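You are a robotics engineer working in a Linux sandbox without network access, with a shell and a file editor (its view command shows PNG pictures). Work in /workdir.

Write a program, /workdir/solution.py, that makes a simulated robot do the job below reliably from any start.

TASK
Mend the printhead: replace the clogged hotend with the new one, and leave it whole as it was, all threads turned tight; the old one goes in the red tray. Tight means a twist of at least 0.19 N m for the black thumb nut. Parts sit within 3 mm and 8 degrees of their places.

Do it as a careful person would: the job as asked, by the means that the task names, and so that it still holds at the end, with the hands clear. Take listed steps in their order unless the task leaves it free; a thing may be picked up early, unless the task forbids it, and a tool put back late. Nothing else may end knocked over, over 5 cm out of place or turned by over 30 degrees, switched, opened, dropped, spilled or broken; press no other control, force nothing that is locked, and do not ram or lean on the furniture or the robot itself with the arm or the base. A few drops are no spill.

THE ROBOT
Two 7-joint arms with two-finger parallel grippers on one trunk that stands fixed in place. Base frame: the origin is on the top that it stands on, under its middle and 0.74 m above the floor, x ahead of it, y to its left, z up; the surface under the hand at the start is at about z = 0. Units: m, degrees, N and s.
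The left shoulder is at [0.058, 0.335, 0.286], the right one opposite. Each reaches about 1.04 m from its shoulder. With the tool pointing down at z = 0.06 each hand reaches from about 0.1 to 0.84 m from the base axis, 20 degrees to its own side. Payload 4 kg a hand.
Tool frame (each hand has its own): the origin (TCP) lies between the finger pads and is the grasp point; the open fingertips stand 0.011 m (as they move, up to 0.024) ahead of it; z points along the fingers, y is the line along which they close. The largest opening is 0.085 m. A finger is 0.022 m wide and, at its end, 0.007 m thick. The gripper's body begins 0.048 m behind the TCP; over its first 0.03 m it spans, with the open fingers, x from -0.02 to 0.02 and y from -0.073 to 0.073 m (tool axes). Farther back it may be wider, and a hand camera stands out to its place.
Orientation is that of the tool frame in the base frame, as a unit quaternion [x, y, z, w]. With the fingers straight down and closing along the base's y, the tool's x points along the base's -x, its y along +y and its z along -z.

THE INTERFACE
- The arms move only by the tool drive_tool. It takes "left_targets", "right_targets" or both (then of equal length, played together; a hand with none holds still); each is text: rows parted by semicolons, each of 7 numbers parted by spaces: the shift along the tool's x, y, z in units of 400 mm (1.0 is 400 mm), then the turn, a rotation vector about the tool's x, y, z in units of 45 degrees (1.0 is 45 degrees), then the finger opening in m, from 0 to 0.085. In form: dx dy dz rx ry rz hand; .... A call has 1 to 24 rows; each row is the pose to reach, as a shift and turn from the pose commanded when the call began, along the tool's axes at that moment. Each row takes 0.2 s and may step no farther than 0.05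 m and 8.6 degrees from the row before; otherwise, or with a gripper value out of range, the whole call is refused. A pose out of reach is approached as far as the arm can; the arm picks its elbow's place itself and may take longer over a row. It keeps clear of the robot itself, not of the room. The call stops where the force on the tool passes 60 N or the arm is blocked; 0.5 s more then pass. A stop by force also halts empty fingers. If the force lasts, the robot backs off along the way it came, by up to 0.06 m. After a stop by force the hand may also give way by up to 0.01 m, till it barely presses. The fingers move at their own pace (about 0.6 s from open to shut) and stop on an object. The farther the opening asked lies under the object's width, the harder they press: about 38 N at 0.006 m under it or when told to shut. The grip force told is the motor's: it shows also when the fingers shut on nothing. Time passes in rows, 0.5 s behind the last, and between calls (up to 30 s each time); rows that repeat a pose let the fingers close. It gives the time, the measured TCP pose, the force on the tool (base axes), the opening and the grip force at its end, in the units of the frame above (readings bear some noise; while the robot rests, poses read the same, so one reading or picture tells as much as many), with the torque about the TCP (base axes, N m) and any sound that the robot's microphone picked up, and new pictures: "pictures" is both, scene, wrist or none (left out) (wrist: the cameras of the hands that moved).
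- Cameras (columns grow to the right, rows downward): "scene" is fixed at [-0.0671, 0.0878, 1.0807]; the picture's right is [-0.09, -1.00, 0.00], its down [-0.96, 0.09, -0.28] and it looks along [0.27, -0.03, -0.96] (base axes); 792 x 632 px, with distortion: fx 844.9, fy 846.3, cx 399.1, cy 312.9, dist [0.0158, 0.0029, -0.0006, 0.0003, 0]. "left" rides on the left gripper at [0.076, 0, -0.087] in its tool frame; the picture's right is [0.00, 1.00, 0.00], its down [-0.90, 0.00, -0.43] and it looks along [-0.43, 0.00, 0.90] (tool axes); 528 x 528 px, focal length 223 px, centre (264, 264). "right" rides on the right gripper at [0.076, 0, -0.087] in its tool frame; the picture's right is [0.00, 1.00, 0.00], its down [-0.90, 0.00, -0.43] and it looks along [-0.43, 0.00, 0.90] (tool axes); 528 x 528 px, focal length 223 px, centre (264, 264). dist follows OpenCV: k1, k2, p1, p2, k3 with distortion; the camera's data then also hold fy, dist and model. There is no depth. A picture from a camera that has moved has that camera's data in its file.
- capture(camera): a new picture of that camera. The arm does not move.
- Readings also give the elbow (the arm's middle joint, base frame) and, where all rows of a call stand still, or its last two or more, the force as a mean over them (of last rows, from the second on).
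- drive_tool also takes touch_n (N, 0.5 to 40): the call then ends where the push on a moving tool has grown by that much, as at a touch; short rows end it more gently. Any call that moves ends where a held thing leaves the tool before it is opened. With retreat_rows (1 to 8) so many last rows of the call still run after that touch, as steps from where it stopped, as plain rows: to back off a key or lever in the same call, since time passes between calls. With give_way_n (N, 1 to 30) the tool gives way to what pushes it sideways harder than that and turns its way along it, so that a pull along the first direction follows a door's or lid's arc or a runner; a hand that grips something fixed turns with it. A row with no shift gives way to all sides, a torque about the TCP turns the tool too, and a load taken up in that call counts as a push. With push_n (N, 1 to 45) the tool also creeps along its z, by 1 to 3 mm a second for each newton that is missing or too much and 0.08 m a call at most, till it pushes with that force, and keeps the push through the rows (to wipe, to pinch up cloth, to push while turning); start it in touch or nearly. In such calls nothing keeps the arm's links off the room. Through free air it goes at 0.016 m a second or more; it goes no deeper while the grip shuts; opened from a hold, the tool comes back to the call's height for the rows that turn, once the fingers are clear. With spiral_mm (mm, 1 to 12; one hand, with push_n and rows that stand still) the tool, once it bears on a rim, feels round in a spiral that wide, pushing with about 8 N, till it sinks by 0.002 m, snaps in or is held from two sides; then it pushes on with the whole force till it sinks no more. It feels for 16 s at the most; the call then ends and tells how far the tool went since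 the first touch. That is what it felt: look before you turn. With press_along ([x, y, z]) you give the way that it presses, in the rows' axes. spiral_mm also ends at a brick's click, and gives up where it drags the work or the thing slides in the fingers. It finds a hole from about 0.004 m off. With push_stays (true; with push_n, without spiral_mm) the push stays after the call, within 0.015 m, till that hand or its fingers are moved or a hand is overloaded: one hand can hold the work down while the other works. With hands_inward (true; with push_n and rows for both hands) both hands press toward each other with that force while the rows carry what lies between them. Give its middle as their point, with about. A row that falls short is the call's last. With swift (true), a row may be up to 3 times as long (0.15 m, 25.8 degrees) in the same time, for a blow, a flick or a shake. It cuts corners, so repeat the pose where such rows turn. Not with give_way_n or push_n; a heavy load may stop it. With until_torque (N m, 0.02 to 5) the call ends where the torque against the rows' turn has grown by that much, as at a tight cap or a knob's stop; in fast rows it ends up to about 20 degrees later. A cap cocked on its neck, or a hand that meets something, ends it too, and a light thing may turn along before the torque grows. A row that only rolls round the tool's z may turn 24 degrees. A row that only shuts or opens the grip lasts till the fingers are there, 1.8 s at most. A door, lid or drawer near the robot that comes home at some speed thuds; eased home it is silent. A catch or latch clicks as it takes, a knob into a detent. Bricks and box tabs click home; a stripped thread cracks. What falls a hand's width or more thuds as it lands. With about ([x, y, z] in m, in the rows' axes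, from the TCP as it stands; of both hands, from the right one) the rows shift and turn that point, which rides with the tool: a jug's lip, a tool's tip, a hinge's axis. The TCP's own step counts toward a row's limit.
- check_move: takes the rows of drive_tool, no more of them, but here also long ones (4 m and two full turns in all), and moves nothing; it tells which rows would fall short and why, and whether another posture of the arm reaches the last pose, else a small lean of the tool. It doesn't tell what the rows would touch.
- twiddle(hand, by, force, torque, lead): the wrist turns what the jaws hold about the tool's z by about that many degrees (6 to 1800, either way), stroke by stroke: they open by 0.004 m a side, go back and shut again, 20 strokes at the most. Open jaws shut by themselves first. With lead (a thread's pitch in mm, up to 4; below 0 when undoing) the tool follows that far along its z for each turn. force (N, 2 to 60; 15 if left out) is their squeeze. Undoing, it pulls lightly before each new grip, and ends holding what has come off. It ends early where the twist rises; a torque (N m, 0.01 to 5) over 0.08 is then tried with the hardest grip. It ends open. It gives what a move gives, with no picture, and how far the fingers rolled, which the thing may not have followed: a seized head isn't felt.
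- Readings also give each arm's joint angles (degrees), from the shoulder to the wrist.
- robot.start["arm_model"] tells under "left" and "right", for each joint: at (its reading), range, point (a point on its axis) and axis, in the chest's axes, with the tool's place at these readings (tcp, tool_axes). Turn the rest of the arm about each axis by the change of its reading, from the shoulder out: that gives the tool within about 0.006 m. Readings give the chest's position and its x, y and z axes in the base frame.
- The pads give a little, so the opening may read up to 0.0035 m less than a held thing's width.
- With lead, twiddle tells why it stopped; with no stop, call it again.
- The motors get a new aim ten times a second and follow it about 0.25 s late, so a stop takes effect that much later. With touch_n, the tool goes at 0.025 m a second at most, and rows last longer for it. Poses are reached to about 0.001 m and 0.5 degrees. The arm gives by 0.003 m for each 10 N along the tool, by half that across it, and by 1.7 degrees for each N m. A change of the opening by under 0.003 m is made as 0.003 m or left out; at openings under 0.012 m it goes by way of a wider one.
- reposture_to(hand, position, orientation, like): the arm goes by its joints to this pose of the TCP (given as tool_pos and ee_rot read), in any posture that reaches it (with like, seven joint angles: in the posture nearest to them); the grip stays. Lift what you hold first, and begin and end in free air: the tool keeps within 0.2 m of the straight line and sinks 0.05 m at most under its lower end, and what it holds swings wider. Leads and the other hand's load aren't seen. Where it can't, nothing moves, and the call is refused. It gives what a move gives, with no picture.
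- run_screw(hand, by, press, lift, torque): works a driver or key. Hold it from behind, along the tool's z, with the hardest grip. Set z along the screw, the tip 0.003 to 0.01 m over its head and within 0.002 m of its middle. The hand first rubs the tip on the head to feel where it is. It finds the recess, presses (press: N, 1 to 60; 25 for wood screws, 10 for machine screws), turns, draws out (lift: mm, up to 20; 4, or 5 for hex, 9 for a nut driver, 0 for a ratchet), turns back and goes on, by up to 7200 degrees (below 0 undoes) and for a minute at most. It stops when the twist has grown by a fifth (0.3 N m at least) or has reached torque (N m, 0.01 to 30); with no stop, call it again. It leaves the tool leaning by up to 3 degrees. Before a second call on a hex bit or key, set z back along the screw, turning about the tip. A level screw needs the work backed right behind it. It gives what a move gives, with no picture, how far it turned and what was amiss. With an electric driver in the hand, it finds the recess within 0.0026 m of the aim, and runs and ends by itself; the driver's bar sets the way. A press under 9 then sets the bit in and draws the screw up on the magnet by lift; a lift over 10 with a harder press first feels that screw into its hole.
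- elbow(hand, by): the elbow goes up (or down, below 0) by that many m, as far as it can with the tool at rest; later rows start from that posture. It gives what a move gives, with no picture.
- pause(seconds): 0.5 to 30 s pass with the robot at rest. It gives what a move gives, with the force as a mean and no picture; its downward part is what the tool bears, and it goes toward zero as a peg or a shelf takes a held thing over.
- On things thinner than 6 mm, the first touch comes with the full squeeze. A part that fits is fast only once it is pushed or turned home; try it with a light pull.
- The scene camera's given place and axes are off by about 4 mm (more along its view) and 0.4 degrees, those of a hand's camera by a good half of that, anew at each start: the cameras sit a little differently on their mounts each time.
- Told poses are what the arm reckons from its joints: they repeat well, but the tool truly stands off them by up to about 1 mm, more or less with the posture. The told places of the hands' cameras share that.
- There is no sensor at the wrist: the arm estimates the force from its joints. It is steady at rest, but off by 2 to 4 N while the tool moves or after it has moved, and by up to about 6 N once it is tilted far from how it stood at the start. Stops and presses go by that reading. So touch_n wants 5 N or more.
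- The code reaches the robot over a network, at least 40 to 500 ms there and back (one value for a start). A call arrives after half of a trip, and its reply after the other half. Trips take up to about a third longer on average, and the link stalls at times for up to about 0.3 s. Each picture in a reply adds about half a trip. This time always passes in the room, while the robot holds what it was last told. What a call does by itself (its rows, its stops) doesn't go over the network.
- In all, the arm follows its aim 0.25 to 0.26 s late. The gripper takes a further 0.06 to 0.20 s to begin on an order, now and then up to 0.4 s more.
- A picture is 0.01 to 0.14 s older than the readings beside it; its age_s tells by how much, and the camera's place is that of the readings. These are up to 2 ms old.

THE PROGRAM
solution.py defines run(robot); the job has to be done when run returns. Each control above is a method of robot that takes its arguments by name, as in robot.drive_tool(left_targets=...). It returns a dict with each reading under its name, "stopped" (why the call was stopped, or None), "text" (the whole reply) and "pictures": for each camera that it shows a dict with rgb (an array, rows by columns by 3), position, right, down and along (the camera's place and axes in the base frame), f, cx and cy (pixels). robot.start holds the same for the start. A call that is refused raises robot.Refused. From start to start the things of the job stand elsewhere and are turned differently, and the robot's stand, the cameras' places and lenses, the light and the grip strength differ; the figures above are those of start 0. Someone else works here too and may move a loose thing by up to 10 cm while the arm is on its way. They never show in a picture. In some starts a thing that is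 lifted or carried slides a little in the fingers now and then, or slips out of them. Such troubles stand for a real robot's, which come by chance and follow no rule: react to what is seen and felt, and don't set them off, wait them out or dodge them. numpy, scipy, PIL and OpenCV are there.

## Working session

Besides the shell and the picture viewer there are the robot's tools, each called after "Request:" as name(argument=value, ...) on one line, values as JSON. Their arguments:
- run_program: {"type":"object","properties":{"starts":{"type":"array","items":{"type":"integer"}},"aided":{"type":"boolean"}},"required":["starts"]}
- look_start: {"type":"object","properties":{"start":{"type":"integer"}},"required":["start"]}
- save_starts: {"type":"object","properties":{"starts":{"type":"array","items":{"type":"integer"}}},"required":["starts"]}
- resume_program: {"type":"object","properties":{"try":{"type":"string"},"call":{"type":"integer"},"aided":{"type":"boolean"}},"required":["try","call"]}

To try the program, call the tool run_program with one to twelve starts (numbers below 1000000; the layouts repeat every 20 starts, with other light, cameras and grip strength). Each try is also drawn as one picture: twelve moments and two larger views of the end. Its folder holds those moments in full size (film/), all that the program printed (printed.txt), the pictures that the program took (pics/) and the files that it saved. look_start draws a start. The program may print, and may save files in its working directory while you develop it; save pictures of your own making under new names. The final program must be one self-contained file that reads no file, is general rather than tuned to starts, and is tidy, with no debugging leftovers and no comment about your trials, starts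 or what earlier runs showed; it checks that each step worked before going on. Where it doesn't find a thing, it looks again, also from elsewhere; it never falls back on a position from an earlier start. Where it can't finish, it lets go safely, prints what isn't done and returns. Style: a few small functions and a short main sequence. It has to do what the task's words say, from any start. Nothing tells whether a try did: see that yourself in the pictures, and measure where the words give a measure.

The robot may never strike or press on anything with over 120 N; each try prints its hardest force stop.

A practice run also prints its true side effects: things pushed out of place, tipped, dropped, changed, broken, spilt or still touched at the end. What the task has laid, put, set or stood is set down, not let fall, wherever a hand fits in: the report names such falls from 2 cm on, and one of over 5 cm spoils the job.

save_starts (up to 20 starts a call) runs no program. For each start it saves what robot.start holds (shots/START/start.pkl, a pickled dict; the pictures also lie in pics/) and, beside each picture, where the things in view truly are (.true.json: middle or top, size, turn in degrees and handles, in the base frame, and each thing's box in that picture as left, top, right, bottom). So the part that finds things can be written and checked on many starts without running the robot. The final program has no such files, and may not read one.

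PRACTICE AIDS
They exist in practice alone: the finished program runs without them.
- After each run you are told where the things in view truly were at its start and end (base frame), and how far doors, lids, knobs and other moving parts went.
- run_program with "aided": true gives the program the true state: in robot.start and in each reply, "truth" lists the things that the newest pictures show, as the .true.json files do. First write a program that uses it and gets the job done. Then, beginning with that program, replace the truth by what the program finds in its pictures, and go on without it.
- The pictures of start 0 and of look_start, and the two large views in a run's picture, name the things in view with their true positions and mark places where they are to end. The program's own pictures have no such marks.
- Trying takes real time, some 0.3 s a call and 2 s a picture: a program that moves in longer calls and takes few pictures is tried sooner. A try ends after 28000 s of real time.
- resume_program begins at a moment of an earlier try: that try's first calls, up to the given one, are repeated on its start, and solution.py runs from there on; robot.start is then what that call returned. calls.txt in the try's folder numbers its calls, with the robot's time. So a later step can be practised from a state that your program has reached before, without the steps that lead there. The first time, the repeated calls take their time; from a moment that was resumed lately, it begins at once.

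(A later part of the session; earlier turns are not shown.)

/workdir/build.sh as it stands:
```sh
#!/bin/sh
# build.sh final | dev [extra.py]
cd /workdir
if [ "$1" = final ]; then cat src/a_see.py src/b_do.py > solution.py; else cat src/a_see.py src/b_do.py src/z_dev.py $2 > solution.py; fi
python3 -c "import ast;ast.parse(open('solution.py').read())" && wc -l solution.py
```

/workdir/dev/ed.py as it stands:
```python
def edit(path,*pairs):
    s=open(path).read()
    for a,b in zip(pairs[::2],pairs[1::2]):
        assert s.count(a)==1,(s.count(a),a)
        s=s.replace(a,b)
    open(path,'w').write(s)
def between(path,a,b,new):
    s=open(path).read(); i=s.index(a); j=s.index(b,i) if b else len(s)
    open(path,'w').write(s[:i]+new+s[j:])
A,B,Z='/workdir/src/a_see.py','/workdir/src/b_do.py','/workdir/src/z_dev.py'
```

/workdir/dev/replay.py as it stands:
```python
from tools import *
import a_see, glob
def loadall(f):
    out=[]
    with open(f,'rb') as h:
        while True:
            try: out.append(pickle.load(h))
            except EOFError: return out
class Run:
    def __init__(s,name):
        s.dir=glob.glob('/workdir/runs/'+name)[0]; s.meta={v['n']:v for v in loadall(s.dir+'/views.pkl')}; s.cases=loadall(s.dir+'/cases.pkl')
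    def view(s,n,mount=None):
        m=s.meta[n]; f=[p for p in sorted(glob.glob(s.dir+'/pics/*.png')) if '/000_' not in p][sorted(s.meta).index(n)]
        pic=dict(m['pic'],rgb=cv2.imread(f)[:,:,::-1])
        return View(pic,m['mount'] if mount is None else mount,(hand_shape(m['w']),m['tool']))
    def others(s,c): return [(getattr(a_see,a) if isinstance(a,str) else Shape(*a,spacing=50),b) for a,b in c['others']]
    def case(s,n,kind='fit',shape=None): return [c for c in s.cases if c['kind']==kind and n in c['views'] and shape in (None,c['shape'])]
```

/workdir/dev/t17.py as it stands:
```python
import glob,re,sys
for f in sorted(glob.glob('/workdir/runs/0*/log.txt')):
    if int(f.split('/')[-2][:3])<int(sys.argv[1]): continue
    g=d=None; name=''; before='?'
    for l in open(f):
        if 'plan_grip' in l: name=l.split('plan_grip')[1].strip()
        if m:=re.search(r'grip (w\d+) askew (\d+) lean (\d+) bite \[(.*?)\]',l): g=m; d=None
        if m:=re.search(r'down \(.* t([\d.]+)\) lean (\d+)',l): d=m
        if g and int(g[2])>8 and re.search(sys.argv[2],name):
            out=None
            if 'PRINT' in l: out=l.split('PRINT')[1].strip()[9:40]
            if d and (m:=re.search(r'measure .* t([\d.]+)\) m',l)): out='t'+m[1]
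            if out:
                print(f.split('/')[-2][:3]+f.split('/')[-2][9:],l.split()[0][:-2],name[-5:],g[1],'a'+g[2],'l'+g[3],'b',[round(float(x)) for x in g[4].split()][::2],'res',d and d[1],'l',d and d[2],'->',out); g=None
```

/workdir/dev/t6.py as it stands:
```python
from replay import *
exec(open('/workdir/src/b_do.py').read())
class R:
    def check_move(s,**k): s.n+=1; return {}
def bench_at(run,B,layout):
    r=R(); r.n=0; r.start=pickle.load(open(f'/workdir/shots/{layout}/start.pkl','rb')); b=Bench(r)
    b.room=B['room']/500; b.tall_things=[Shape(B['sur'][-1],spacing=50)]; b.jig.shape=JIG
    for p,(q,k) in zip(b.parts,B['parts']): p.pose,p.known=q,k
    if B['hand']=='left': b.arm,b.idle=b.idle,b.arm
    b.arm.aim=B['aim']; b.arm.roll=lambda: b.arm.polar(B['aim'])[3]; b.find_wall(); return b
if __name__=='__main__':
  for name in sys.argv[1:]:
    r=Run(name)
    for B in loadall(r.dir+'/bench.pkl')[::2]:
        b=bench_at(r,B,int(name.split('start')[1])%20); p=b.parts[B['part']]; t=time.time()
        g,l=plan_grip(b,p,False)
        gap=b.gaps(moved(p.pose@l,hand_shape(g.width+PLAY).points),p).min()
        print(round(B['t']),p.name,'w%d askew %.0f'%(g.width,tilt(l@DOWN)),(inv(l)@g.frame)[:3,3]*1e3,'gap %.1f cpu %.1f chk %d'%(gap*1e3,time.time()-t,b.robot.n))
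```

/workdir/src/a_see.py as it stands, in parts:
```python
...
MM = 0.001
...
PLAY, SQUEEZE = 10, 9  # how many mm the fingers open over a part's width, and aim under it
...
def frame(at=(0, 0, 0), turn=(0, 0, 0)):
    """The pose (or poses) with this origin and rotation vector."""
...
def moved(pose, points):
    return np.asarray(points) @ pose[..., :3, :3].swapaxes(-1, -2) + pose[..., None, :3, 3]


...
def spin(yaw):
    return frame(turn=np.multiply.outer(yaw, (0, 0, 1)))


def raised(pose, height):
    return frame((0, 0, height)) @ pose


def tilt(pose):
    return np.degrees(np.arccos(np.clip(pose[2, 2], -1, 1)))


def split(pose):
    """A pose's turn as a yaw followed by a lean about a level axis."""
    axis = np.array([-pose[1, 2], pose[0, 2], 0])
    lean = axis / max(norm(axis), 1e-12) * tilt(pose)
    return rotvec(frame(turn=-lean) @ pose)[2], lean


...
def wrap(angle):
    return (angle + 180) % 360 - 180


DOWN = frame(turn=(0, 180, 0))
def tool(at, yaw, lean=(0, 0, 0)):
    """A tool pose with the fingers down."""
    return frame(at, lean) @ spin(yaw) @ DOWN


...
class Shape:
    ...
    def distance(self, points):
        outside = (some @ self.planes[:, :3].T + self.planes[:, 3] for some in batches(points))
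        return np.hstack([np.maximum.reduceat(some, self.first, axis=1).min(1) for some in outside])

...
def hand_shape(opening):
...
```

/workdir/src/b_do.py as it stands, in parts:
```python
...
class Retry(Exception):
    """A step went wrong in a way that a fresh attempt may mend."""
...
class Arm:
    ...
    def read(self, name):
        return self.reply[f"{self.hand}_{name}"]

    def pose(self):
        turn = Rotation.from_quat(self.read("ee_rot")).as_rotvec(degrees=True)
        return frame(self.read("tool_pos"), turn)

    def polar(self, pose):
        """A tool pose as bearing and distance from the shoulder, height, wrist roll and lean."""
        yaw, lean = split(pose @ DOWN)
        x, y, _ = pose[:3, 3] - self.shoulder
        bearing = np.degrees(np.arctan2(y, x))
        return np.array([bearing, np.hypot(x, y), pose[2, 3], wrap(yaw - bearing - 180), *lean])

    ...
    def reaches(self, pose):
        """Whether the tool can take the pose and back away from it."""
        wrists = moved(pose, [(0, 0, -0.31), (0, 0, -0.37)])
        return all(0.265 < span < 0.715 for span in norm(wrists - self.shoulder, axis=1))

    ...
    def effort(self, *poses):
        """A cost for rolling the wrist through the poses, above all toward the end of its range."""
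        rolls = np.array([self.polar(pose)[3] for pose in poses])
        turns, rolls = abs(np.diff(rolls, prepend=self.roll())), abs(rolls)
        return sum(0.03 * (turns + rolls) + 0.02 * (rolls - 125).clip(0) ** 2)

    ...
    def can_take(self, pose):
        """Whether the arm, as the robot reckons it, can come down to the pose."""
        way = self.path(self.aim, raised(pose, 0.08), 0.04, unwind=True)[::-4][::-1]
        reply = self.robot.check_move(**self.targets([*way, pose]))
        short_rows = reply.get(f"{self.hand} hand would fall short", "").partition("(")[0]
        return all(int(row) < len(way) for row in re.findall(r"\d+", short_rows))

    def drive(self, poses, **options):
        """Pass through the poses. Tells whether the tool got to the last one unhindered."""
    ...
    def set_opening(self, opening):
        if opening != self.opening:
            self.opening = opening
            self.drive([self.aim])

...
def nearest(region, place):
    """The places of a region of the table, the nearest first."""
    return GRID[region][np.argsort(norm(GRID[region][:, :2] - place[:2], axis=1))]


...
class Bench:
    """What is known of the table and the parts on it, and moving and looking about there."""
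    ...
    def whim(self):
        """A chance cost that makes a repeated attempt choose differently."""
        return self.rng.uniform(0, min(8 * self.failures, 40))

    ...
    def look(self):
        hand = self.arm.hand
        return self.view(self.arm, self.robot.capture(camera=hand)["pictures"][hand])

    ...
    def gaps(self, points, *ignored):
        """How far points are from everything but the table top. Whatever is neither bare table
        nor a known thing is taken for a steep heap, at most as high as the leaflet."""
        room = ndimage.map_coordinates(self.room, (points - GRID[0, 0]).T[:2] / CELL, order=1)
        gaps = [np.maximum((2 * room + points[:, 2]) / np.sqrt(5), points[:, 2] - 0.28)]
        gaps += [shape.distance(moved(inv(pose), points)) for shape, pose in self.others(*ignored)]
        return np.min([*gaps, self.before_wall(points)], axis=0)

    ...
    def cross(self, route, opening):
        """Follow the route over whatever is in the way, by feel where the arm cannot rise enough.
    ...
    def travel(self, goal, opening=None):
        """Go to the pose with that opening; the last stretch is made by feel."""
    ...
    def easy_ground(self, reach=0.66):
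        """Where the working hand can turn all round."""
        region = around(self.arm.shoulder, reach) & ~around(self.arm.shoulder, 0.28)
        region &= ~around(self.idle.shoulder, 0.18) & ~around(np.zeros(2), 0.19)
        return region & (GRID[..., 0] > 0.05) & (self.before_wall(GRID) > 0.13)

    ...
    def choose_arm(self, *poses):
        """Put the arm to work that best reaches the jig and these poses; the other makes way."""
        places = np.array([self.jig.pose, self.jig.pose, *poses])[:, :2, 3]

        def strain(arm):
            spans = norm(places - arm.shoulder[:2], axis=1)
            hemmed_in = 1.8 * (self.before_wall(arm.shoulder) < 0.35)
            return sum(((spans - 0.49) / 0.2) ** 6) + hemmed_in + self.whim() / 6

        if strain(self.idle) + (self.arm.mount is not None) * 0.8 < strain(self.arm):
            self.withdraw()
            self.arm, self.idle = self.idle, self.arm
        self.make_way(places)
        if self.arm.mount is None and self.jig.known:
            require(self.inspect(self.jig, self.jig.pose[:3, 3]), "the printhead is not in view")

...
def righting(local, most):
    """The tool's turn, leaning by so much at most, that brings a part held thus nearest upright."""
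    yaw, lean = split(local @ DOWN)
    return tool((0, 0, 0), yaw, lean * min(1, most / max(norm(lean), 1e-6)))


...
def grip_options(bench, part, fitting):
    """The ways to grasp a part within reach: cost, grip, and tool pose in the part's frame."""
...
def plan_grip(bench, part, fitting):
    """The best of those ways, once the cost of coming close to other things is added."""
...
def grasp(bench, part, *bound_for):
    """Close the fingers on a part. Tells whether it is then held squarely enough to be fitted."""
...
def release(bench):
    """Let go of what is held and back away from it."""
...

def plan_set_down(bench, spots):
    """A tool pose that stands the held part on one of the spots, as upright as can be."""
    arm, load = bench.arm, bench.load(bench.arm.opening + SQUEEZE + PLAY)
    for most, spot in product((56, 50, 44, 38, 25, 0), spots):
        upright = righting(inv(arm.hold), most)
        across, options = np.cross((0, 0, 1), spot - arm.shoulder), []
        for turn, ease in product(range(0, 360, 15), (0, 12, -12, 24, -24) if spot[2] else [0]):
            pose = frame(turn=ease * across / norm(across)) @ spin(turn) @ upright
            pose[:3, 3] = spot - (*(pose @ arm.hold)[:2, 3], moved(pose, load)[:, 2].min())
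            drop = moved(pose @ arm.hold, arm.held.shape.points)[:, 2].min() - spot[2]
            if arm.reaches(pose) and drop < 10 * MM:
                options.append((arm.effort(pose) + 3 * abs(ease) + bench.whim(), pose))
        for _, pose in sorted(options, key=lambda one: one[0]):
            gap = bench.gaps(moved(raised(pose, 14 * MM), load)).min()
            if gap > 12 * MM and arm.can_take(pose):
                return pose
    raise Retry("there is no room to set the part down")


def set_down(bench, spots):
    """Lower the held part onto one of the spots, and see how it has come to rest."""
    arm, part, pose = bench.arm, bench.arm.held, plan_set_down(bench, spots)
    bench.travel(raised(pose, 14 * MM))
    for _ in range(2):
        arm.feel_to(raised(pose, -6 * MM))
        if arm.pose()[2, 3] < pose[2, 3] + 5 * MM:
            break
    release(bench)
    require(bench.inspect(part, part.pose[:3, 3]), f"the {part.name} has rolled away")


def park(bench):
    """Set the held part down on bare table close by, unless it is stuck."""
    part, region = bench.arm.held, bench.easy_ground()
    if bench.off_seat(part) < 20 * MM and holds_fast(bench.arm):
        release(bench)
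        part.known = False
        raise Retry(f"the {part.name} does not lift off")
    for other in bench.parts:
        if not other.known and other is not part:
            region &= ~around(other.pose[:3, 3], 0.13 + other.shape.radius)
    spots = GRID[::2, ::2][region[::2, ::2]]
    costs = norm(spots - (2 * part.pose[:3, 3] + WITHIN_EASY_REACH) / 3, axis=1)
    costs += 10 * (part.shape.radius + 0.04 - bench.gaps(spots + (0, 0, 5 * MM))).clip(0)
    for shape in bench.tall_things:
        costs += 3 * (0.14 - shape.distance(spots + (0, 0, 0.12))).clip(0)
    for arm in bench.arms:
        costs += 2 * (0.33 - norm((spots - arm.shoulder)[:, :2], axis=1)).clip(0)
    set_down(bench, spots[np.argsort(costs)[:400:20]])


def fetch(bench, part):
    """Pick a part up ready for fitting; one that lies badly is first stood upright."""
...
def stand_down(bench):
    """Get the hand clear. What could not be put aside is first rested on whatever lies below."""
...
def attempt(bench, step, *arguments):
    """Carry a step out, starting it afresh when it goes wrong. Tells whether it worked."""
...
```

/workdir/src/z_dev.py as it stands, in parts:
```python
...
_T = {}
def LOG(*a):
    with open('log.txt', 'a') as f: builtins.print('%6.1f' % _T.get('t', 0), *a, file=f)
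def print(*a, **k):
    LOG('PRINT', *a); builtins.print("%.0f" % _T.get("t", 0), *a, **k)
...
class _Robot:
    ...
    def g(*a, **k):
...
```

```bash
cd /workdir/dev && python3 t17.py 20 'hotend|nut' | sort -k3,4 -k5.2n | cut -d' ' -f3- | cut -c1-70 | uniq -c | sed 's/^ *//' ; python3 - <<'E'
from ed import *
edit(B,'''def plan_set_down(bench, spots):
''','''def can_be_righted(bench, pose):
    """Whether a part left at the pose stands, or tips over to where the hand has room to lean."""
    heading = np.degrees(np.arctan2(pose[1, 2], pose[0, 2]))
    leaning = frame(pose[:3, 3]) @ spin(heading) @ tool((0.015, 0, 0.02), 0, (0, 45, 0))
    return tilt(pose) < 12 or bench.arm.reaches(leaning) \\
        and bench.gaps(moved(leaning, hand_shape(85).points)).min() > 12 * MM


def plan_set_down(bench, spots):
''','''            if gap > 12 * MM and arm.can_take(pose):
                return pose
''','''            suits = spot[2] or not most or can_be_righted(bench, pose @ arm.hold)
            if gap > 12 * MM and suits and arm.can_take(pose):
                return pose
''')
E
ls ../runs | grep -E '^0(29|30|31)' | tr '\n' ' '
cat > t18.py <<'E'
# offline: how many regrips does a fallen cover need?
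from t6 import *
import t6
def sim(name,at,t0,yaw):
    r=Run(name); B=[b for b in loadall(r.dir+'/bench.pkl') if b['part']==2][-1]; b=bench_at(r,B,int(name.split('start')[1])%20); p=b.cover; arm=b.arm
    arm.roll=lambda: arm.polar(arm.aim)[3]
    q=spin(yaw)@frame(turn=(t0,0,0)); q[:2,3]=at; out=[]
    for k in range(5):
        q[2,3]=-(p.shape.points@q[2,:3]).min(); p.pose=q; p.known=True; arm.held=None
        try: g,l=plan_grip(b,p,False)
        except Retry: return out+['NOGRIP']
        arm.aim=q@l; arm.held,arm.hold,arm.opening=p,inv(l),g.width-SQUEEZE; p.known=False
        got=[]; t6.set_down=lambda bb,s: got.append(plan_set_down(bb,s)); t=time.time(); park(b); d=got[0]@arm.hold; arm.aim=got[0]
        out.append('w%d a%.0f l%.0f (%.0f %.0f) %.0fs'%(g.width,tilt(l@DOWN),tilt(got[0]@DOWN),*d[:2,3]*100,time.time()-t))
        if tilt(d)<9: return out
        y,le=split(d); q=frame(d[:3,3],le*(90 if tilt(d)<120 else 180)/norm(le))@spin(y)
    return out+['LOOP']
for name in sys.argv[1:]:
    for t0,yaw in ((90,170),(90,80),(180,30)):
        r=Run(name); at=[b for b in loadall(r.dir+'/bench.pkl') if b['part']==2][-1]['parts'][2][0][:2,3]
        print(name[9:],t0,yaw,*sim(name,at,t0,yaw),sep=' | ',flush=True)
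E
```

```text
1 b nut w25 a132 l48 b [-8, 22] res 82.1 l 50 -> t89.3
1 b nut w25 a48 l40 b [0, 19] res 0.0 l 48 -> t0.0
1 b nut w25 a132 l48 b [-8, 22] res 82.0 l 50 -> t89.7
1 b nut w25 a54 l36 b [0, 16] res 3.9 l 50 -> t0.0
1 b nut w25 a180 l0 b [0, 19] res 123.8 l 56 -> t180.0
1 b nut w25 a132 l48 b [-8, 22] res 81.8 l 50 -> t96.9
1 b nut w25 a72 l19 b [0, 16] res 21.9 l 50 -> t0.0
1 otend w22 a60 l6 b [8, 22] res 4.1 l 56 -> t79.8
1 otend w22 a61 l24 b [0, 19] res 16.9 l 44 -> t79.3
1 otend w64 a12 l12 b [-4, 10] res 0.0 l 12 -> t180.0
1 otend w64 a42 l28 b [0, 10] res 0.0 l 42 -> t0.0
1 otend w64 a18 l18 b [0, 10] res 0.0 l 18 -> the new hotend left the fi
1 otend w64 a42 l38 b [0, 13] res 0.0 l 42 -> t0.0
1 otend w64 a36 l42 b [5, 13] res None l None -> the new hotend is not w
1 otend w64 a42 l32 b [0, 13] res None l None -> the new hotend is not w
1 otend w64 a54 l33 b [0, 13] res None l None -> the new hotend is not w
1 otend w64 a36 l43 b [-5, 13] res 0.0 l 36 -> t0.0
2 otend w64 a42 l45 b [8, 15] res None l None -> the arm was held up on 
1 otend w64 a54 l33 b [0, 13] res None l None -> the new hotend is not w
1 otend w64 a36 l34 b [0, 13] res None l None -> the new hotend is not w
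1 otend w64 a42 l36 b [0, 13] res 0.0 l 42 -> t0.0
1 otend w64 a60 l22 b [0, 13] res 10.1 l 50 -> t0.0
1 otend w64 a42 l33 b [0, 10] res 0.0 l 42 -> t180.0
029_start124 029_start125 029_start130 029_start132 029_start133 029_start134 029_start135 029_start136 029_start137 029_start138 030_start140 030_start141 030_start144 030_start146 030_start152 030_start153 030_start155 030_start157 031_start162 031_start163 031_start165 031_start167 031_start169 031_start170 031_start171 031_start178 
```

```bash
cd /workdir/dev && (python3 t18.py 030_start146 029_start134 031_start171 031_start178 029_start124 029_start137 > o1 2>&1 & python3 t18.py 030_start140 030_start141 031_start163 031_start169 029_start130 029_start133 > o2 2>&1; wait); cat o1 o2 | cut -c1-150
```

```text
146 | 90 | 170 | w40 a60 l56 (47 -18) 0s
146 | 90 | 80 | w18 a84 l56 (47 -21) 0s | w40 a48 l48 (46 -17) 0s
146 | 180 | 30 | w18 a132 l56 (47 -18) 0s | w40 a48 l48 (46 -17) 0s
134 | 90 | 170 | w40 a54 l54 (40 -35) 0s
134 | 90 | 80 | w40 a66 l56 (39 -32) 0s | w40 a48 l48 (39 -32) 0s
134 | 180 | 30 | w18 a132 l50 (39 -32) 7s | w40 a48 l48 (39 -32) 0s
171 | 90 | 170 | w40 a48 l48 (40 -24) 0s
171 | 90 | 80 | w18 a66 l56 (40 -24) 0s | w40 a42 l42 (40 -24) 0s
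171 | 180 | 30 | w18 a132 l56 (40 -24) 0s | w40 a42 l42 (40 -24) 0s
178 | 90 | 170 | w18 a66 l56 (63 -25) 0s | w18 a66 l56 (63 -25) 0s | w18 a66 l56 (63 -25) 0s | w18 a66 l56 (63 -25) 0s | w18 a66 l56 (63 -25) 0s | LOO
178 | 90 | 80 | w18 a66 l56 (63 -25) 0s | w18 a66 l56 (63 -25) 0s | w18 a66 l56 (63 -25) 0s | w18 a66 l56 (63 -25) 0s | w18 a66 l56 (63 -25) 0s | LOOP
178 | 180 | 30 | w18 a132 l56 (55 -34) 1s | w40 a48 l48 (52 -35) 0s
124 | 90 | 170 | w40 a42 l42 (46 38) 0s
124 | 90 | 80 | w40 a42 l42 (46 38) 0s
124 | 180 | 30 | w18 a132 l56 (46 38) 0s | w40 a42 l42 (46 38) 0s
137 | 90 | 170 | w18 a66 l0 (28 -1) 23s | w18 a66 l0 (28 -1) 23s | w18 a66 l0 (28 -1) 23s | w18 a66 l0 (28 -1) 23s | w18 a66 l0 (28 -1) 22s | LOOP
137 | 90 | 80 | w18 a84 l0 (28 -1) 23s | w18 a72 l0 (28 -1) 20s | w18 a66 l0 (28 -1) 22s | w18 a66 l0 (28 -1) 22s | w18 a66 l0 (28 -1) 23s | LOOP
137 | 180 | 30 | w18 a132 l0 (28 -1) 24s | w18 a138 l0 (28 -1) 28s | w18 a138 l0 (28 -1) 23s | w18 a138 l0 (28 -1) 22s | w18 a138 l0 (28 -1) 22s | LOO
140 | 90 | 170 | w40 a54 l54 (41 -12) 0s
140 | 90 | 80 | w18 a66 l56 (41 -12) 0s | w40 a60 l56 (41 -12) 0s
140 | 180 | 30 | w18 a132 l56 (41 -12) 0s | w40 a42 l42 (41 -12) 0s
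141 | 90 | 170 | w40 a42 l42 (42 -35) 0s
141 | 90 | 80 | w40 a42 l42 (42 -35) 0s
141 | 180 | 30 | w18 a132 l56 (42 -35) 0s | w40 a42 l42 (42 -35) 0s
163 | 90 | 170 | w40 a48 l48 (38 -42) 0s
163 | 90 | 80 | w40 a42 l42 (38 -42) 0s
163 | 180 | 30 | w18 a132 l56 (38 -42) 0s | w40 a42 l42 (38 -42) 0s
169 | 90 | 170 | w40 a42 l42 (53 26) 0s
169 | 90 | 80 | w40 a60 l56 (53 26) 0s
169 | 180 | 30 | w18 a132 l56 (53 26) 0s | w40 a48 l48 (53 26) 0s
130 | 90 | 170 | w40 a42 l42 (45 39) 0s
130 | 90 | 80 | w40 a42 l42 (45 39) 0s
130 | 180 | 30 | w18 a132 l56 (45 39) 0s | w40 a48 l48 (45 39) 0s
133 | 90 | 170 | w40 a42 l42 (50 23) 0s
133 | 90 | 80 | w40 a54 l54 (50 23) 0s
133 | 180 | 30 | w18 a132 l56 (50 23) 0s | w40 a42 l42 (50 23) 0s
```

```bash
cd /workdir/dev && python3 - <<'E'
from ed import *
between(B,'def can_be_righted','def set_down(','''def can_be_righted(bench, pose):
    """Whether a part left at the pose stands, or tips over to where the hand has room to lean."""
    if tilt(pose) < 8:
        return True
    heading = np.degrees(np.arctan2(pose[1, 2], pose[0, 2]))
    leaning = frame(pose[:3, 3]) @ spin(heading) @ tool((0.03, 0, 0.015), 0, (0, 42, 0))
    points = moved(leaning, hand_shape(50).points)
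    return bench.arm.reaches(leaning) and bench.gaps(points).min() > 12 * MM


def set_down_poses(bench, spots, suits):
    """Tool poses that leave the held part on a spot in a way that suits, the most upright first."""
    arm, load = bench.arm, bench.load(bench.arm.opening + SQUEEZE + PLAY)
    for most, spot in product((56, 50, 44, 38, 25, 0), spots):
        upright = righting(inv(arm.hold), most)
        across, options = np.cross((0, 0, 1), spot - arm.shoulder), []
        for turn, ease in product(range(0, 360, 15), (0, 12, -12, 24, -24) if spot[2] else [0]):
            pose = frame(turn=ease * across / norm(across)) @ spin(turn) @ upright
            pose[:3, 3] = spot - (*(pose @ arm.hold)[:2, 3], moved(pose, load)[:, 2].min())
            drop = moved(pose @ arm.hold, arm.held.shape.points)[:, 2].min() - spot[2]
            if arm.reaches(pose) and drop < 10 * MM:
                options.append((arm.effort(pose) + 3 * abs(ease) + bench.whim(), pose))
        for _, pose in sorted(options, key=lambda one: one[0]):
            above = moved(raised(pose, 14 * MM), load)
            if suits(pose @ arm.hold) and bench.gaps(above).min() > 12 * MM and arm.can_take(pose):
                yield pose


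def plan_set_down(bench, spots):
    """The best such pose. On the table, a part is left fit to be picked up again if it can be."""
    for suits in (lambda pose: spots[0][2] or can_be_righted(bench, pose), lambda pose: True):
        for pose in set_down_poses(bench, spots, suits):
            return pose
    raise Retry("there is no room to set the part down")


''')
edit(B,'spots[np.argsort(costs)[:400:20]]','spots[np.argsort(costs)[:1000:50]]')
E
awk 'length>100' ../src/b_do.py
(python3 t18.py 030_start146 029_start134 031_start171 031_start178 > o1 2>&1 & python3 t18.py 029_start137 030_start157 030_start140 > o2 2>&1; wait); cat o1 o2 | cut -c1-150
```

```text
146 | 90 | 170 | w40 a60 l56 (47 -18) 0s
146 | 90 | 80 | w18 a84 l56 (48 -23) 0s | w40 a48 l48 (46 -17) 0s
146 | 180 | 30 | w18 a132 l56 (47 -18) 0s | w40 a48 l48 (46 -17) 0s
134 | 90 | 170 | w40 a54 l54 (40 -38) 0s
134 | 90 | 80 | w40 a66 l56 (39 -32) 0s | w40 a48 l48 (39 -32) 0s
134 | 180 | 30 | w18 a132 l50 (39 -32) 2s | w40 a48 l48 (39 -32) 0s
171 | 90 | 170 | w40 a48 l48 (40 -24) 0s
171 | 90 | 80 | w18 a66 l56 (40 -24) 0s | w40 a42 l42 (40 -24) 0s
171 | 180 | 30 | w18 a132 l56 (40 -24) 0s | w40 a42 l42 (40 -24) 0s
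178 | 90 | 170 | w18 a66 l56 (63 -35) 0s | w40 a42 l42 (56 -33) 0s
178 | 90 | 80 | w18 a66 l56 (63 -35) 0s | w40 a48 l48 (56 -33) 0s
178 | 180 | 30 | w18 a132 l56 (63 -35) 0s | w40 a48 l48 (56 -33) 0s
137 | 90 | 170 | w18 a66 l44 (35 -18) 9s | w18 a72 l38 (28 -1) 15s | w18 a66 l38 (23 1) 12s | w18 a72 l38 (35 -13) 13s | w18 a66 l38 (21 2) 12s | LOOP
137 | 90 | 80 | w18 a84 l44 (35 -18) 8s | w18 a72 l38 (28 -1) 14s | w18 a66 l38 (23 1) 12s | w18 a72 l38 (35 -13) 13s | w18 a66 l38 (21 2) 11s | LOOP
137 | 180 | 30 | w18 a132 l44 (21 0) 12s | w18 a72 l50 (14 -14) 7s | w18 a66 l38 (22 3) 13s | w18 a78 l44 (43 -19) 10s | w18 a72 l25 (21 8) 15s | LOOP
157 | 90 | 170 | w18 a72 l44 (33 -6) 9s | w18 a66 l25 (28 -1) 16s | w18 a66 l25 (39 -14) 16s | w18 a72 l25 (28 -1) 15s | w18 a66 l25 (39 -14) 15s | LO
157 | 90 | 80 | w18 a72 l50 (14 -15) 7s | w18 a66 l0 (24 6) 19s | w18 a66 l44 (20 1) 8s | w18 a78 l44 (19 1) 8s | w18 a78 l38 (22 5) 12s | LOOP
157 | 180 | 30 | w18 a132 l0 (14 -15) 5s | w18 a132 l0 (25 7) 4s | w18 a132 l0 (42 -18) 5s | w18 a132 l0 (14 -16) 5s | w18 a132 l38 (39 -14) 16s | LOO
140 | 90 | 170 | w40 a54 l54 (41 -12) 0s
140 | 90 | 80 | w18 a66 l56 (41 -12) 0s | w40 a48 l48 (41 -12) 0s
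140 | 180 | 30 | w18 a132 l56 (41 -12) 0s | w40 a42 l42 (41 -12) 0s
```

```bash
cd /workdir/dev && cat > t19.py <<'E'
from t6 import *
import t6
name='029_start137'
r=Run(name); B=[b for b in loadall(r.dir+'/bench.pkl') if b['part']==2][-1]; b=bench_at(r,B,17); p=b.cover; arm=b.arm
print(arm.hand,b.wall,[(x.name[:5],np.int32(x.pose[:2,3]*1e3).tolist()) for x in b.parts])
arm.roll=lambda: arm.polar(arm.aim)[3]
q=spin(170)@frame(turn=(90,0,0)); q[:2,3]=p.pose[:2,3]
for k in range(3):
    q[2,3]=.02; p.pose=q; p.known=True; arm.held=None
    n=0
    for cost,grip,local in sorted(grip_options(b,p,False),key=lambda o:o[0]):
        shut, wide = [moved(local, hand_shape(grip.width + k).points) for k in (4, PLAY)]
        points = moved(p.pose, np.vstack([shut, *[wide - back * local[:3, 2] for back in (0, 0.02, 0.045)]]))
        og=p.shape.distance(np.vstack([shut, wide])).min() / MM
        if og>.5 and points[:,2].min()>5e-4 and n<4: n+=1; G=b.gaps(points,p); print('  ',round(cost),grip.width,round(tilt(local@DOWN)),'own %.1f gap %.0f at'%(og,G.min()*1e3),np.int32(points[G.argmin()]*1e3),'roll %.0f'%arm.polar(q@local)[3])
    g,l=plan_grip(b,p,False)
    arm.aim=q@l; arm.held,arm.hold,arm.opening=p,inv(l),g.width-SQUEEZE; p.known=False
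    got=[]; t6.set_down=lambda bb,s: got.append(plan_set_down(bb,s)); park(b); d=got[0]@arm.hold; arm.aim=got[0]
    print('w%d a%.0f l%.0f (%.0f %.0f)'%(g.width,tilt(l@DOWN),tilt(got[0]@DOWN),*d[:2,3]*100),d[:3,2])
    y,le=split(d); q=frame(d[:3,3],le*90/norm(le))@spin(y)
E
python3 t19.py
```

```text
left (array([0.71, 0.71, 0.  ]), np.float64(0.46620713659828245)) [('print', [234, -119]), ('red t', [340, -307]), ('fan c', [280, -9]), ('clogg', [342, -308]), ('new h', [233, -120]), ('thumb', [190, 40]), ('thumb', [371, -189])]
   204 40 42 own 0.6 gap -64 at [363 185 123] roll -46
   208 40 42 own 0.6 gap -88 at [364 185  70] roll 134
   216 40 42 own 2.0 gap -66 at [363 185 119] roll -47
   219 40 48 own 2.0 gap -51 at [363 183 149] roll -47
w18 a66 l44 (35 -18) [ 0.26 -0.26  0.93]
   265 18 72 own 1.1 gap 10 at [ 355 -138   17] roll 11
   266 18 72 own 1.1 gap 10 at [ 308 -185   17] roll 20
   271 18 72 own 2.3 gap 13 at [ 355 -138   20] roll 11
   272 18 72 own 2.3 gap 13 at [ 308 -185   20] roll 20
w18 a72 l38 (28 -1) [0.48 0.28 0.83]
   201 40 42 own 0.6 gap -124 at [454 146  90] roll 83
   210 40 42 own 0.6 gap -99 at [455 143 143] roll -97
   213 40 42 own 2.0 gap -126 at [454 145  86] roll 82
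   216 40 48 own 2.0 gap -113 at [460 112  85] roll 82
w18 a66 l38 (23 1) [-0.12  0.45  0.88]
```

View /workdir/runs/036_start237/film.png

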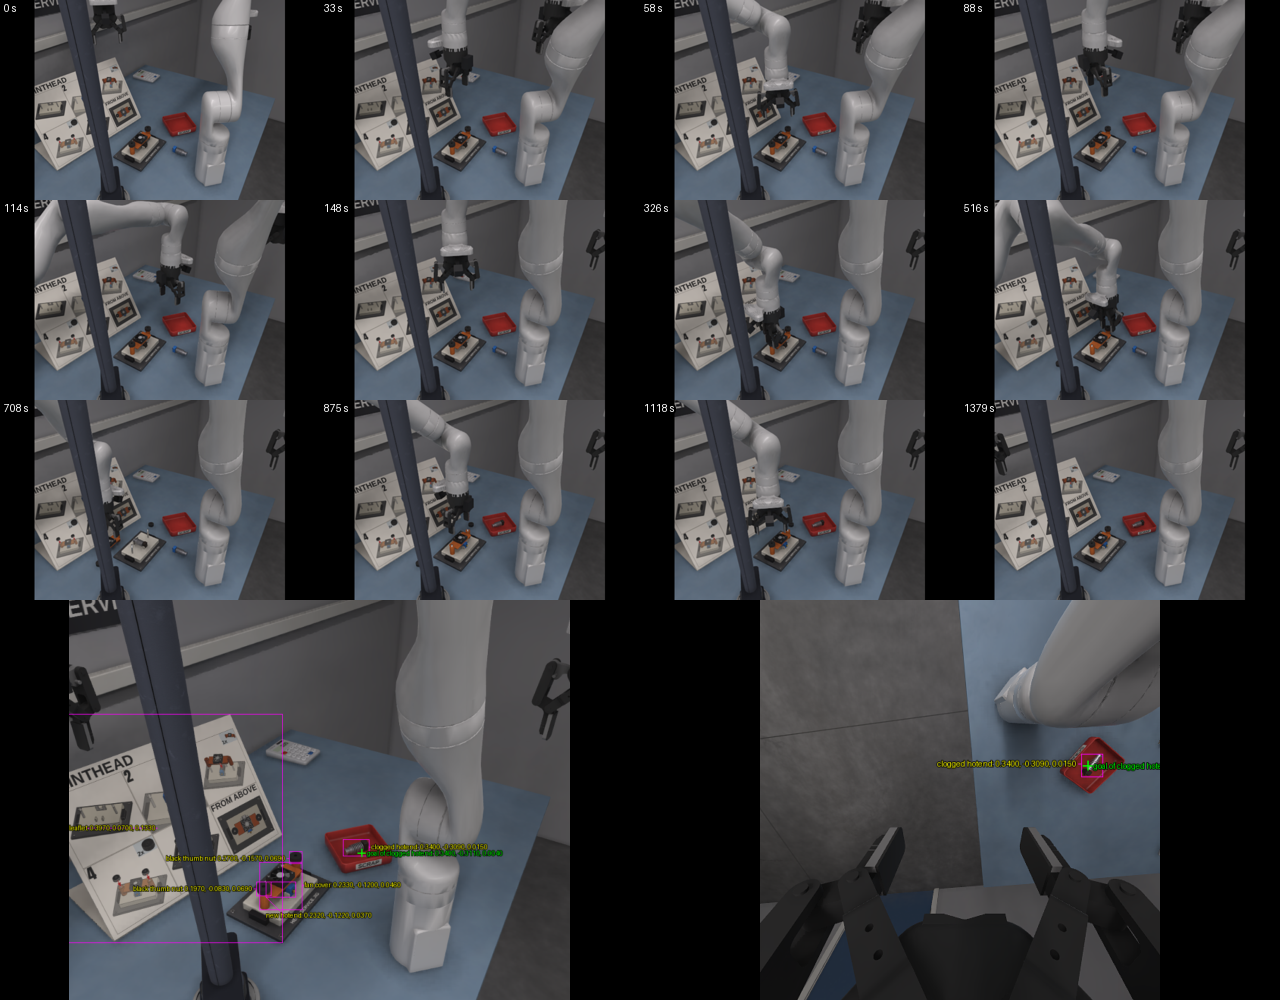

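```bash
cd /workdir/dev && python3 - <<'E'
from ed import *
edit(B,'''        places = np.array([self.jig.pose, self.jig.pose, *poses])[:, :2, 3]
''','''        places = np.array([self.jig.pose, self.jig.pose, *poses])[:, :2, 3]
        need_for_room = 8 if any(tilt(pose) > 45 for pose in poses) else 1.8
''','hemmed_in = 1.8 * (','hemmed_in = need_for_room * (')
edit('t18.py','''        try: g,l''','''        b.withdraw=lambda:0; b.make_way=lambda pl:0
        for a in b.arms: a.mount=np.eye(4)
        b.choose_arm(q,b.jig.pose); arm=b.arm; arm.roll=lambda arm=arm: arm.polar(arm.aim)[3]
        try: g,l''',"out.append('w%d","out.append(arm.hand[0]+' w%d")
E
(python3 t18.py 029_start137 029_start124 029_start130 031_start163 030_start155 > o1 2>&1 & python3 t18.py 030_start157 029_start125 031_start169 030_start141 029_start133 > o2 2>&1; wait); cat o1 o2 | cut -c1-150
```

```text
137 | 90 | 170 | r w18 a66 l56 (52 -27) 0s | r w40 a48 l48 (52 -27) 0s
137 | 90 | 80 | r w18 a84 l50 (52 -27) 0s | r w40 a48 l48 (52 -27) 0s
137 | 180 | 30 | r w18 a132 l50 (52 -27) 0s | r w40 a48 l48 (52 -27) 0s
124 | 90 | 170 | l w40 a42 l42 (46 38) 0s
124 | 90 | 80 | l w40 a42 l42 (46 38) 0s
124 | 180 | 30 | l w18 a132 l56 (46 38) 0s | l w40 a42 l42 (46 38) 0s
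130 | 90 | 170 | l w40 a42 l42 (45 39) 0s
130 | 90 | 80 | l w40 a42 l42 (45 39) 0s
130 | 180 | 30 | l w18 a132 l56 (45 39) 0s | l w40 a48 l48 (45 39) 0s
163 | 90 | 170 | r w40 a48 l48 (38 -42) 0s
163 | 90 | 80 | r w40 a42 l42 (38 -42) 0s
163 | 180 | 30 | r w18 a132 l56 (38 -42) 0s | r w40 a42 l42 (38 -42) 0s
155 | 90 | 170 | l w40 a42 l42 (39 33) 0s
155 | 90 | 80 | l w40 a42 l42 (39 33) 0s
155 | 180 | 30 | l w18 a132 l56 (39 33) 0s | l w40 a48 l48 (39 33) 0s
157 | 90 | 170 | r w18 a72 l50 (51 -28) 0s | r w40 a48 l48 (51 -28) 0s
157 | 90 | 80 | r w18 a72 l50 (51 -28) 0s | r w40 a42 l42 (51 -28) 0s
157 | 180 | 30 | r w18 a132 l50 (51 -28) 0s | r w40 a42 l42 (51 -28) 0s
125 | 90 | 170 | l w40 a42 l42 (46 38) 0s
125 | 90 | 80 | l w40 a42 l42 (46 38) 0s
125 | 180 | 30 | l w18 a132 l56 (46 38) 0s | l w40 a42 l42 (46 38) 0s
169 | 90 | 170 | l w40 a42 l42 (53 26) 0s
169 | 90 | 80 | l w40 a60 l56 (53 26) 0s
169 | 180 | 30 | l w18 a132 l56 (53 26) 0s | l w40 a48 l48 (53 26) 0s
141 | 90 | 170 | r w40 a42 l42 (42 -35) 0s
141 | 90 | 80 | r w40 a42 l42 (42 -35) 0s
141 | 180 | 30 | r w18 a132 l56 (42 -35) 0s | r w40 a42 l42 (42 -35) 0s
133 | 90 | 170 | l w40 a42 l42 (50 23) 0s
133 | 90 | 80 | l w40 a54 l54 (50 23) 0s
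133 | 180 | 30 | l w18 a132 l56 (50 23) 0s | l w40 a42 l42 (50 23) 0s
```

```bash
cd /workdir && cat > src/x_flip.py <<'E'
def MAIN(robot):
    bench = Bench(robot); rng = _T['rng']
    def toss(bench, part):
        fetch(bench, part); arm = bench.arm
        spots = nearest(bench.easy_ground(0.58) & (bench.room > 0.05), np.array([.3, 0, 0])); spot = spots[bench.gaps(spots + (0, 0, .005)).clip(0, 0.09).argmax()]
        pose = tool(spot + (0, 0, 0.02 + part.shape.radius), split(arm.aim @ DOWN)[0])
        for _ in range(40):
            p1 = pose @ spin(rng.uniform(-90, 90))
            lean = (p1 @ arm.hold)[:3, :3] @ part.shape.tumbles * rng.choice([-1, 1]) * rng.uniform(30, 48)
            p2 = frame(p1[:3, 3], lean) @ frame(-p1[:3, 3]) @ p1
            if arm.reaches(p2) and abs(arm.polar(p2)[3]) < 120 and bench.gaps(moved(p2, bench.load(85))).min() > 0.015 and arm.can_take(p2): break
        else: p2 = pose
        bench.travel(p2)
        arm.held = None; arm.set_opening(85); LOG('PRACTICE TOSS')
    def gauge(bench, nut):
        def yaw():
            bench.look(); return min((t for t in _T['truth'] if 'nut' in t['name']), key=lambda t: norm(t['centre'] - nut.pose[:3, 3]))['yaw']
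        grasp(bench, nut); arm = bench.arm; y0, t0, a0 = yaw(), arm.read('wrist_torque')[2], arm.aim
        arm.drive(arm.aim @ spin(np.arange(1, 25) * 0.15), until_torque=0.22)
        print('gauge: twist %.2f N m, nut turned %.1f deg;' % (arm.read('wrist_torque')[2] - t0, wrap(yaw() - y0)), str(arm.reply['stopped'])[:60])
        release(bench)
    steps = [(survey,), (measure_printhead,), (take_off, bench.nuts[0]), (take_off, bench.nuts[1]), (take_off, bench.cover), *[(toss, bench.cover)] * 2, (scrap, bench.old),
             (put_on, bench.new, 15 * MM), (put_on, bench.cover, 50 * MM), *[(screw_on, n) for n in bench.nuts], *[(gauge, n) for n in bench.nuts]]
    while steps and attempt(bench, *steps[0]): steps.pop(0)
    stand_down(bench)
    print(len(steps), 'left')
E
./build.sh dev src/x_flip.py
```

```text
1356 solution.py
```

Request:
run_program(starts=[257,246,254,258,249,251], aided=true)

```text
start 257: the program ran to its end; ended at 2128 s after 646 calls; force stops 0; side effects: none; picture: runs/037_start257/film.png
truly, at the start (base frame, m): new hotend middle [0.181, -0.263, 0.011], turned 136.0 degrees; fan cover middle [0.233, -0.12, 0.046], turned -45.0 degrees; black thumb nut middle [0.197, -0.083, 0.069], turned -45.0 degrees; black thumb nut middle [0.27, -0.157, 0.069], turned -45.0 degrees; clogged hotend middle [0.233, -0.121, 0.037], turned -45.0 degrees; head scrap top [0.34, -0.31, 0.004], turned -84.0 degrees; leaflet middle [0.397, 0.07, 0.133], turned -54.0 degrees; red tray middle [0.34, -0.31, 0.014], turned -84.0 degrees
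truly, at the end (base frame, m): fan cover middle [0.233, -0.12, 0.046], turned -45.0 degrees; black thumb nut middle [0.197, -0.083, 0.069], turned 58.0 degrees; black thumb nut middle [0.27, -0.157, 0.069], turned -95.0 degrees; clogged hotend middle [0.34, -0.308, 0.015], turned 15.0 degrees; head scrap top [0.34, -0.311, 0.004], turned -84.0 degrees; leaflet middle [0.397, 0.07, 0.133], turned -54.0 degrees; red tray middle [0.34, -0.311, 0.014], turned -84.0 degrees
2093 gauge: twist 0.15 N m, nut turned 0.0 deg; stopped in row 7 (left hand): the torque grew by the amount 
2118 gauge: twist 0.11 N m, nut turned 0.0 deg; stopped in row 13 (left hand): the torque grew by the amount
2128 0 left

start 246: the program ran to its end; ended at 1753 s after 518 calls; force stops 0; side effects: none; picture: runs/037_start246/film.png
truly, at the start (base frame, m): new hotend middle [0.228, 0.422, 0.011], turned 108.0 degrees; fan cover middle [0.28, 0.25, 0.046], turned -90.0 degrees; black thumb nut middle [0.28, 0.302, 0.069], turned -90.0 degrees; black thumb nut middle [0.28, 0.198, 0.069], turned -90.0 degrees; clogged hotend middle [0.279, 0.25, 0.037], turned -90.0 degrees; head scrap top [0.29, -0.1, 0.004], turned -90.0 degrees; leaflet middle [0.52, 0.186, 0.133], turned -92.0 degrees; red tray middle [0.29, -0.1, 0.014], turned -90.0 degrees; magnifying glass middle [0.63, 0.77, 0.009], turned -75.0 degrees
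truly, at the end (base frame, m): new hotend middle [0.279, 0.25, 0.037], turned -90.0 degrees; fan cover middle [0.28, 0.251, 0.046], turned -90.0 degrees; black thumb nut middle [0.28, 0.302, 0.069], turned -162.0 degrees; black thumb nut middle [0.28, 0.198, 0.069], turned -174.0 degrees; clogged hotend middle [0.291, -0.1, 0.015], turned 135.0 degrees; head scrap top [0.29, -0.1, 0.004], turned -90.0 degrees; red tray middle [0.29, -0.1, 0.014], turned -90.0 degrees
1726 gauge: twist -0.06 N m, nut turned 0.0 deg; stopped in row 8 (right hand): the torque grew by the amount
1744 gauge: twist 0.01 N m, nut turned 0.0 deg; stopped in row 8 (right hand): the torque grew by the amount
1753 0 left

start 254: the program ran to its end; ended at 1769 s after 598 calls; force stops 0; side effects: none; picture: runs/037_start254/film.png
truly, at the start (base frame, m): new hotend middle [0.189, -0.043, 0.011], turned -85.0 degrees; fan cover middle [0.28, 0.2, 0.046], turned -90.0 degrees; black thumb nut middle [0.28, 0.252, 0.069], turned -90.0 degrees; black thumb nut middle [0.28, 0.148, 0.069], turned -90.0 degrees; clogged hotend middle [0.279, 0.2, 0.037], turned -90.0 degrees; head scrap top [0.29, -0.15, 0.004], turned -90.0 degrees; leaflet middle [0.5, 0.094, 0.133], turned -99.0 degrees; red tray middle [0.29, -0.15, 0.014], turned -90.0 degrees
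truly, at the end (base frame, m): new hotend middle [0.279, 0.2, 0.037], turned -90.0 degrees; fan cover middle [0.28, 0.199, 0.046], turned -90.0 degrees; black thumb nut middle [0.28, 0.252, 0.069], turned 17.0 degrees; black thumb nut middle [0.28, 0.148, 0.069], turned -135.0 degrees; clogged hotend middle [0.289, -0.151, 0.015], turned 135.0 degrees; head scrap top [0.29, -0.15, 0.004], turned -90.0 degrees; red tray middle [0.29, -0.15, 0.014], turned -90.0 degrees
1119 Trouble: the arm was held up on its way.
1744 gauge: twist 0.07 N m, nut turned -1.0 deg; stopped in row 5 (right hand): the torque grew by the amount
1761 gauge: twist -0.09 N m, nut turned 0.0 deg; stopped in row 5 (right hand): the torque grew by the amount
1769 0 left

start 258: the program ran to its end; ended at 1976 s after 591 calls; force stops 0; side effects: none; picture: runs/037_start258/film.png
truly, at the start (base frame, m): new hotend middle [0.227, -0.239, 0.011], turned -80.0 degrees; fan cover middle [0.233, -0.05, 0.046], turned -45.0 degrees; black thumb nut middle [0.197, -0.013, 0.069], turned -45.0 degrees; black thumb nut middle [0.27, -0.086, 0.069], turned -45.0 degrees; clogged hotend middle [0.233, -0.05, 0.037], turned -45.0 degrees; head scrap top [0.427, -0.211, 0.004], turned -155.0 degrees; leaflet middle [0.44, 0.071, 0.133], turned -40.0 degrees; red tray middle [0.427, -0.211, 0.014], turned -155.0 degrees
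truly, at the end (base frame, m): new hotend middle [0.232, -0.051, 0.037], turned -45.0 degrees; fan cover middle [0.234, -0.05, 0.046], turned -45.0 degrees; black thumb nut middle [0.197, -0.013, 0.069], turned 15.0 degrees; black thumb nut middle [0.27, -0.086, 0.069], turned -93.0 degrees; clogged hotend middle [0.425, -0.21, 0.015], turned -75.0 degrees; head scrap top [0.427, -0.211, 0.004], turned -155.0 degrees
1147 Trouble: the fingers met something.
1351 Trouble: the fan cover has shifted in the fingers.
1948 gauge: twist -0.04 N m, nut turned 0.0 deg; stopped in row 6 (right hand): the torque grew by the amount
1968 gauge: twist 0.23 N m, nut turned 0.0 deg; stopped in row 12 (right hand): the torque grew by the amoun
1976 0 left

start 249: the program ran to its end; ended at 1726 s after 521 calls; force stops 0; side effects: none; picture: runs/037_start249/film.png
truly, at the start (base frame, m): new hotend middle [0.36, 0.035, 0.011], turned -8.0 degrees; fan cover middle [0.304, 0.12, 0.046], turned -135.0 degrees; black thumb nut middle [0.341, 0.157, 0.069], turned -135.0 degrees; black thumb nut middle [0.267, 0.084, 0.069], turned -135.0 degrees; clogged hotend middle [0.303, 0.121, 0.037], turned -135.0 degrees; head scrap top [0.209, -0.05, 0.004], turned 43.0 degrees; leaflet middle [0.59, 0.038, 0.133], turned -141.0 degrees; red tray middle [0.209, -0.05, 0.014], turned 43.0 degrees
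truly, at the end (base frame, m): new hotend middle [0.303, 0.121, 0.037], turned -135.0 degrees; fan cover middle [0.304, 0.12, 0.046], turned -135.0 degrees; black thumb nut middle [0.341, 0.157, 0.069], turned 84.0 degrees; black thumb nut middle [0.267, 0.084, 0.069], turned -144.0 degrees; clogged hotend middle [0.208, -0.049, 0.015], turned -165.0 degrees; head scrap top [0.209, -0.05, 0.004], turned 43.0 degrees; calculator middle [0.163, -0.502, 0.01], turned -131.0 degrees
1703 gauge: twist -0.22 N m, nut turned -1.0 deg; stopped in row 6 (left hand): the torque grew by the amount 
1718 gauge: twist -0.24 N m, nut turned 0.0 deg; stopped in row 4 (left hand): the torque grew by the amount 
1726 0 left

start 251: the program ran to its end; ended at 2119 s after 581 calls; force stops 0; side effects: none; picture: runs/037_start251/film.png
truly, at the start (base frame, m): new hotend middle [0.212, -0.028, 0.011], turned -47.0 degrees; fan cover middle [0.23, 0.2, 0.046], turned -90.0 degrees; black thumb nut middle [0.23, 0.252, 0.069], turned -90.0 degrees; black thumb nut middle [0.23, 0.148, 0.069], turned -90.0 degrees; clogged hotend middle [0.229, 0.2, 0.037], turned -90.0 degrees; head scrap top [0.24, -0.15, 0.004], turned -90.0 degrees; leaflet middle [0.489, 0.108, 0.133], turned -75.0 degrees; magnifying glass middle [0.58, 0.72, 0.009], turned -75.0 degrees; red tray middle [0.24, -0.15, 0.014], turned -90.0 degrees
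truly, at the end (base frame, m): new hotend middle [0.229, 0.2, 0.037], turned -90.0 degrees; fan cover middle [0.23, 0.2, 0.046], turned -90.0 degrees; black thumb nut middle [0.23, 0.252, 0.069], turned -7.0 degrees; black thumb nut middle [0.23, 0.148, 0.069], turned -88.0 degrees; clogged hotend middle [0.24, -0.151, 0.015], turned 135.0 degrees; head scrap top [0.24, -0.15, 0.004], turned -90.0 degrees; red tray middle [0.24, -0.15, 0.014], turned -90.0 degrees
918 Trouble: the fan cover left the fingers.
1422 Trouble: the fan cover left the fingers.
2087 gauge: twist 0.15 N m, nut turned 0.0 deg; stopped in row 12 (right hand): the torque grew by the amoun
2108 gauge: twist -0.04 N m, nut turned 0.0 deg; stopped in row 4 (right hand): the torque grew by the amount
2119 0 left
```

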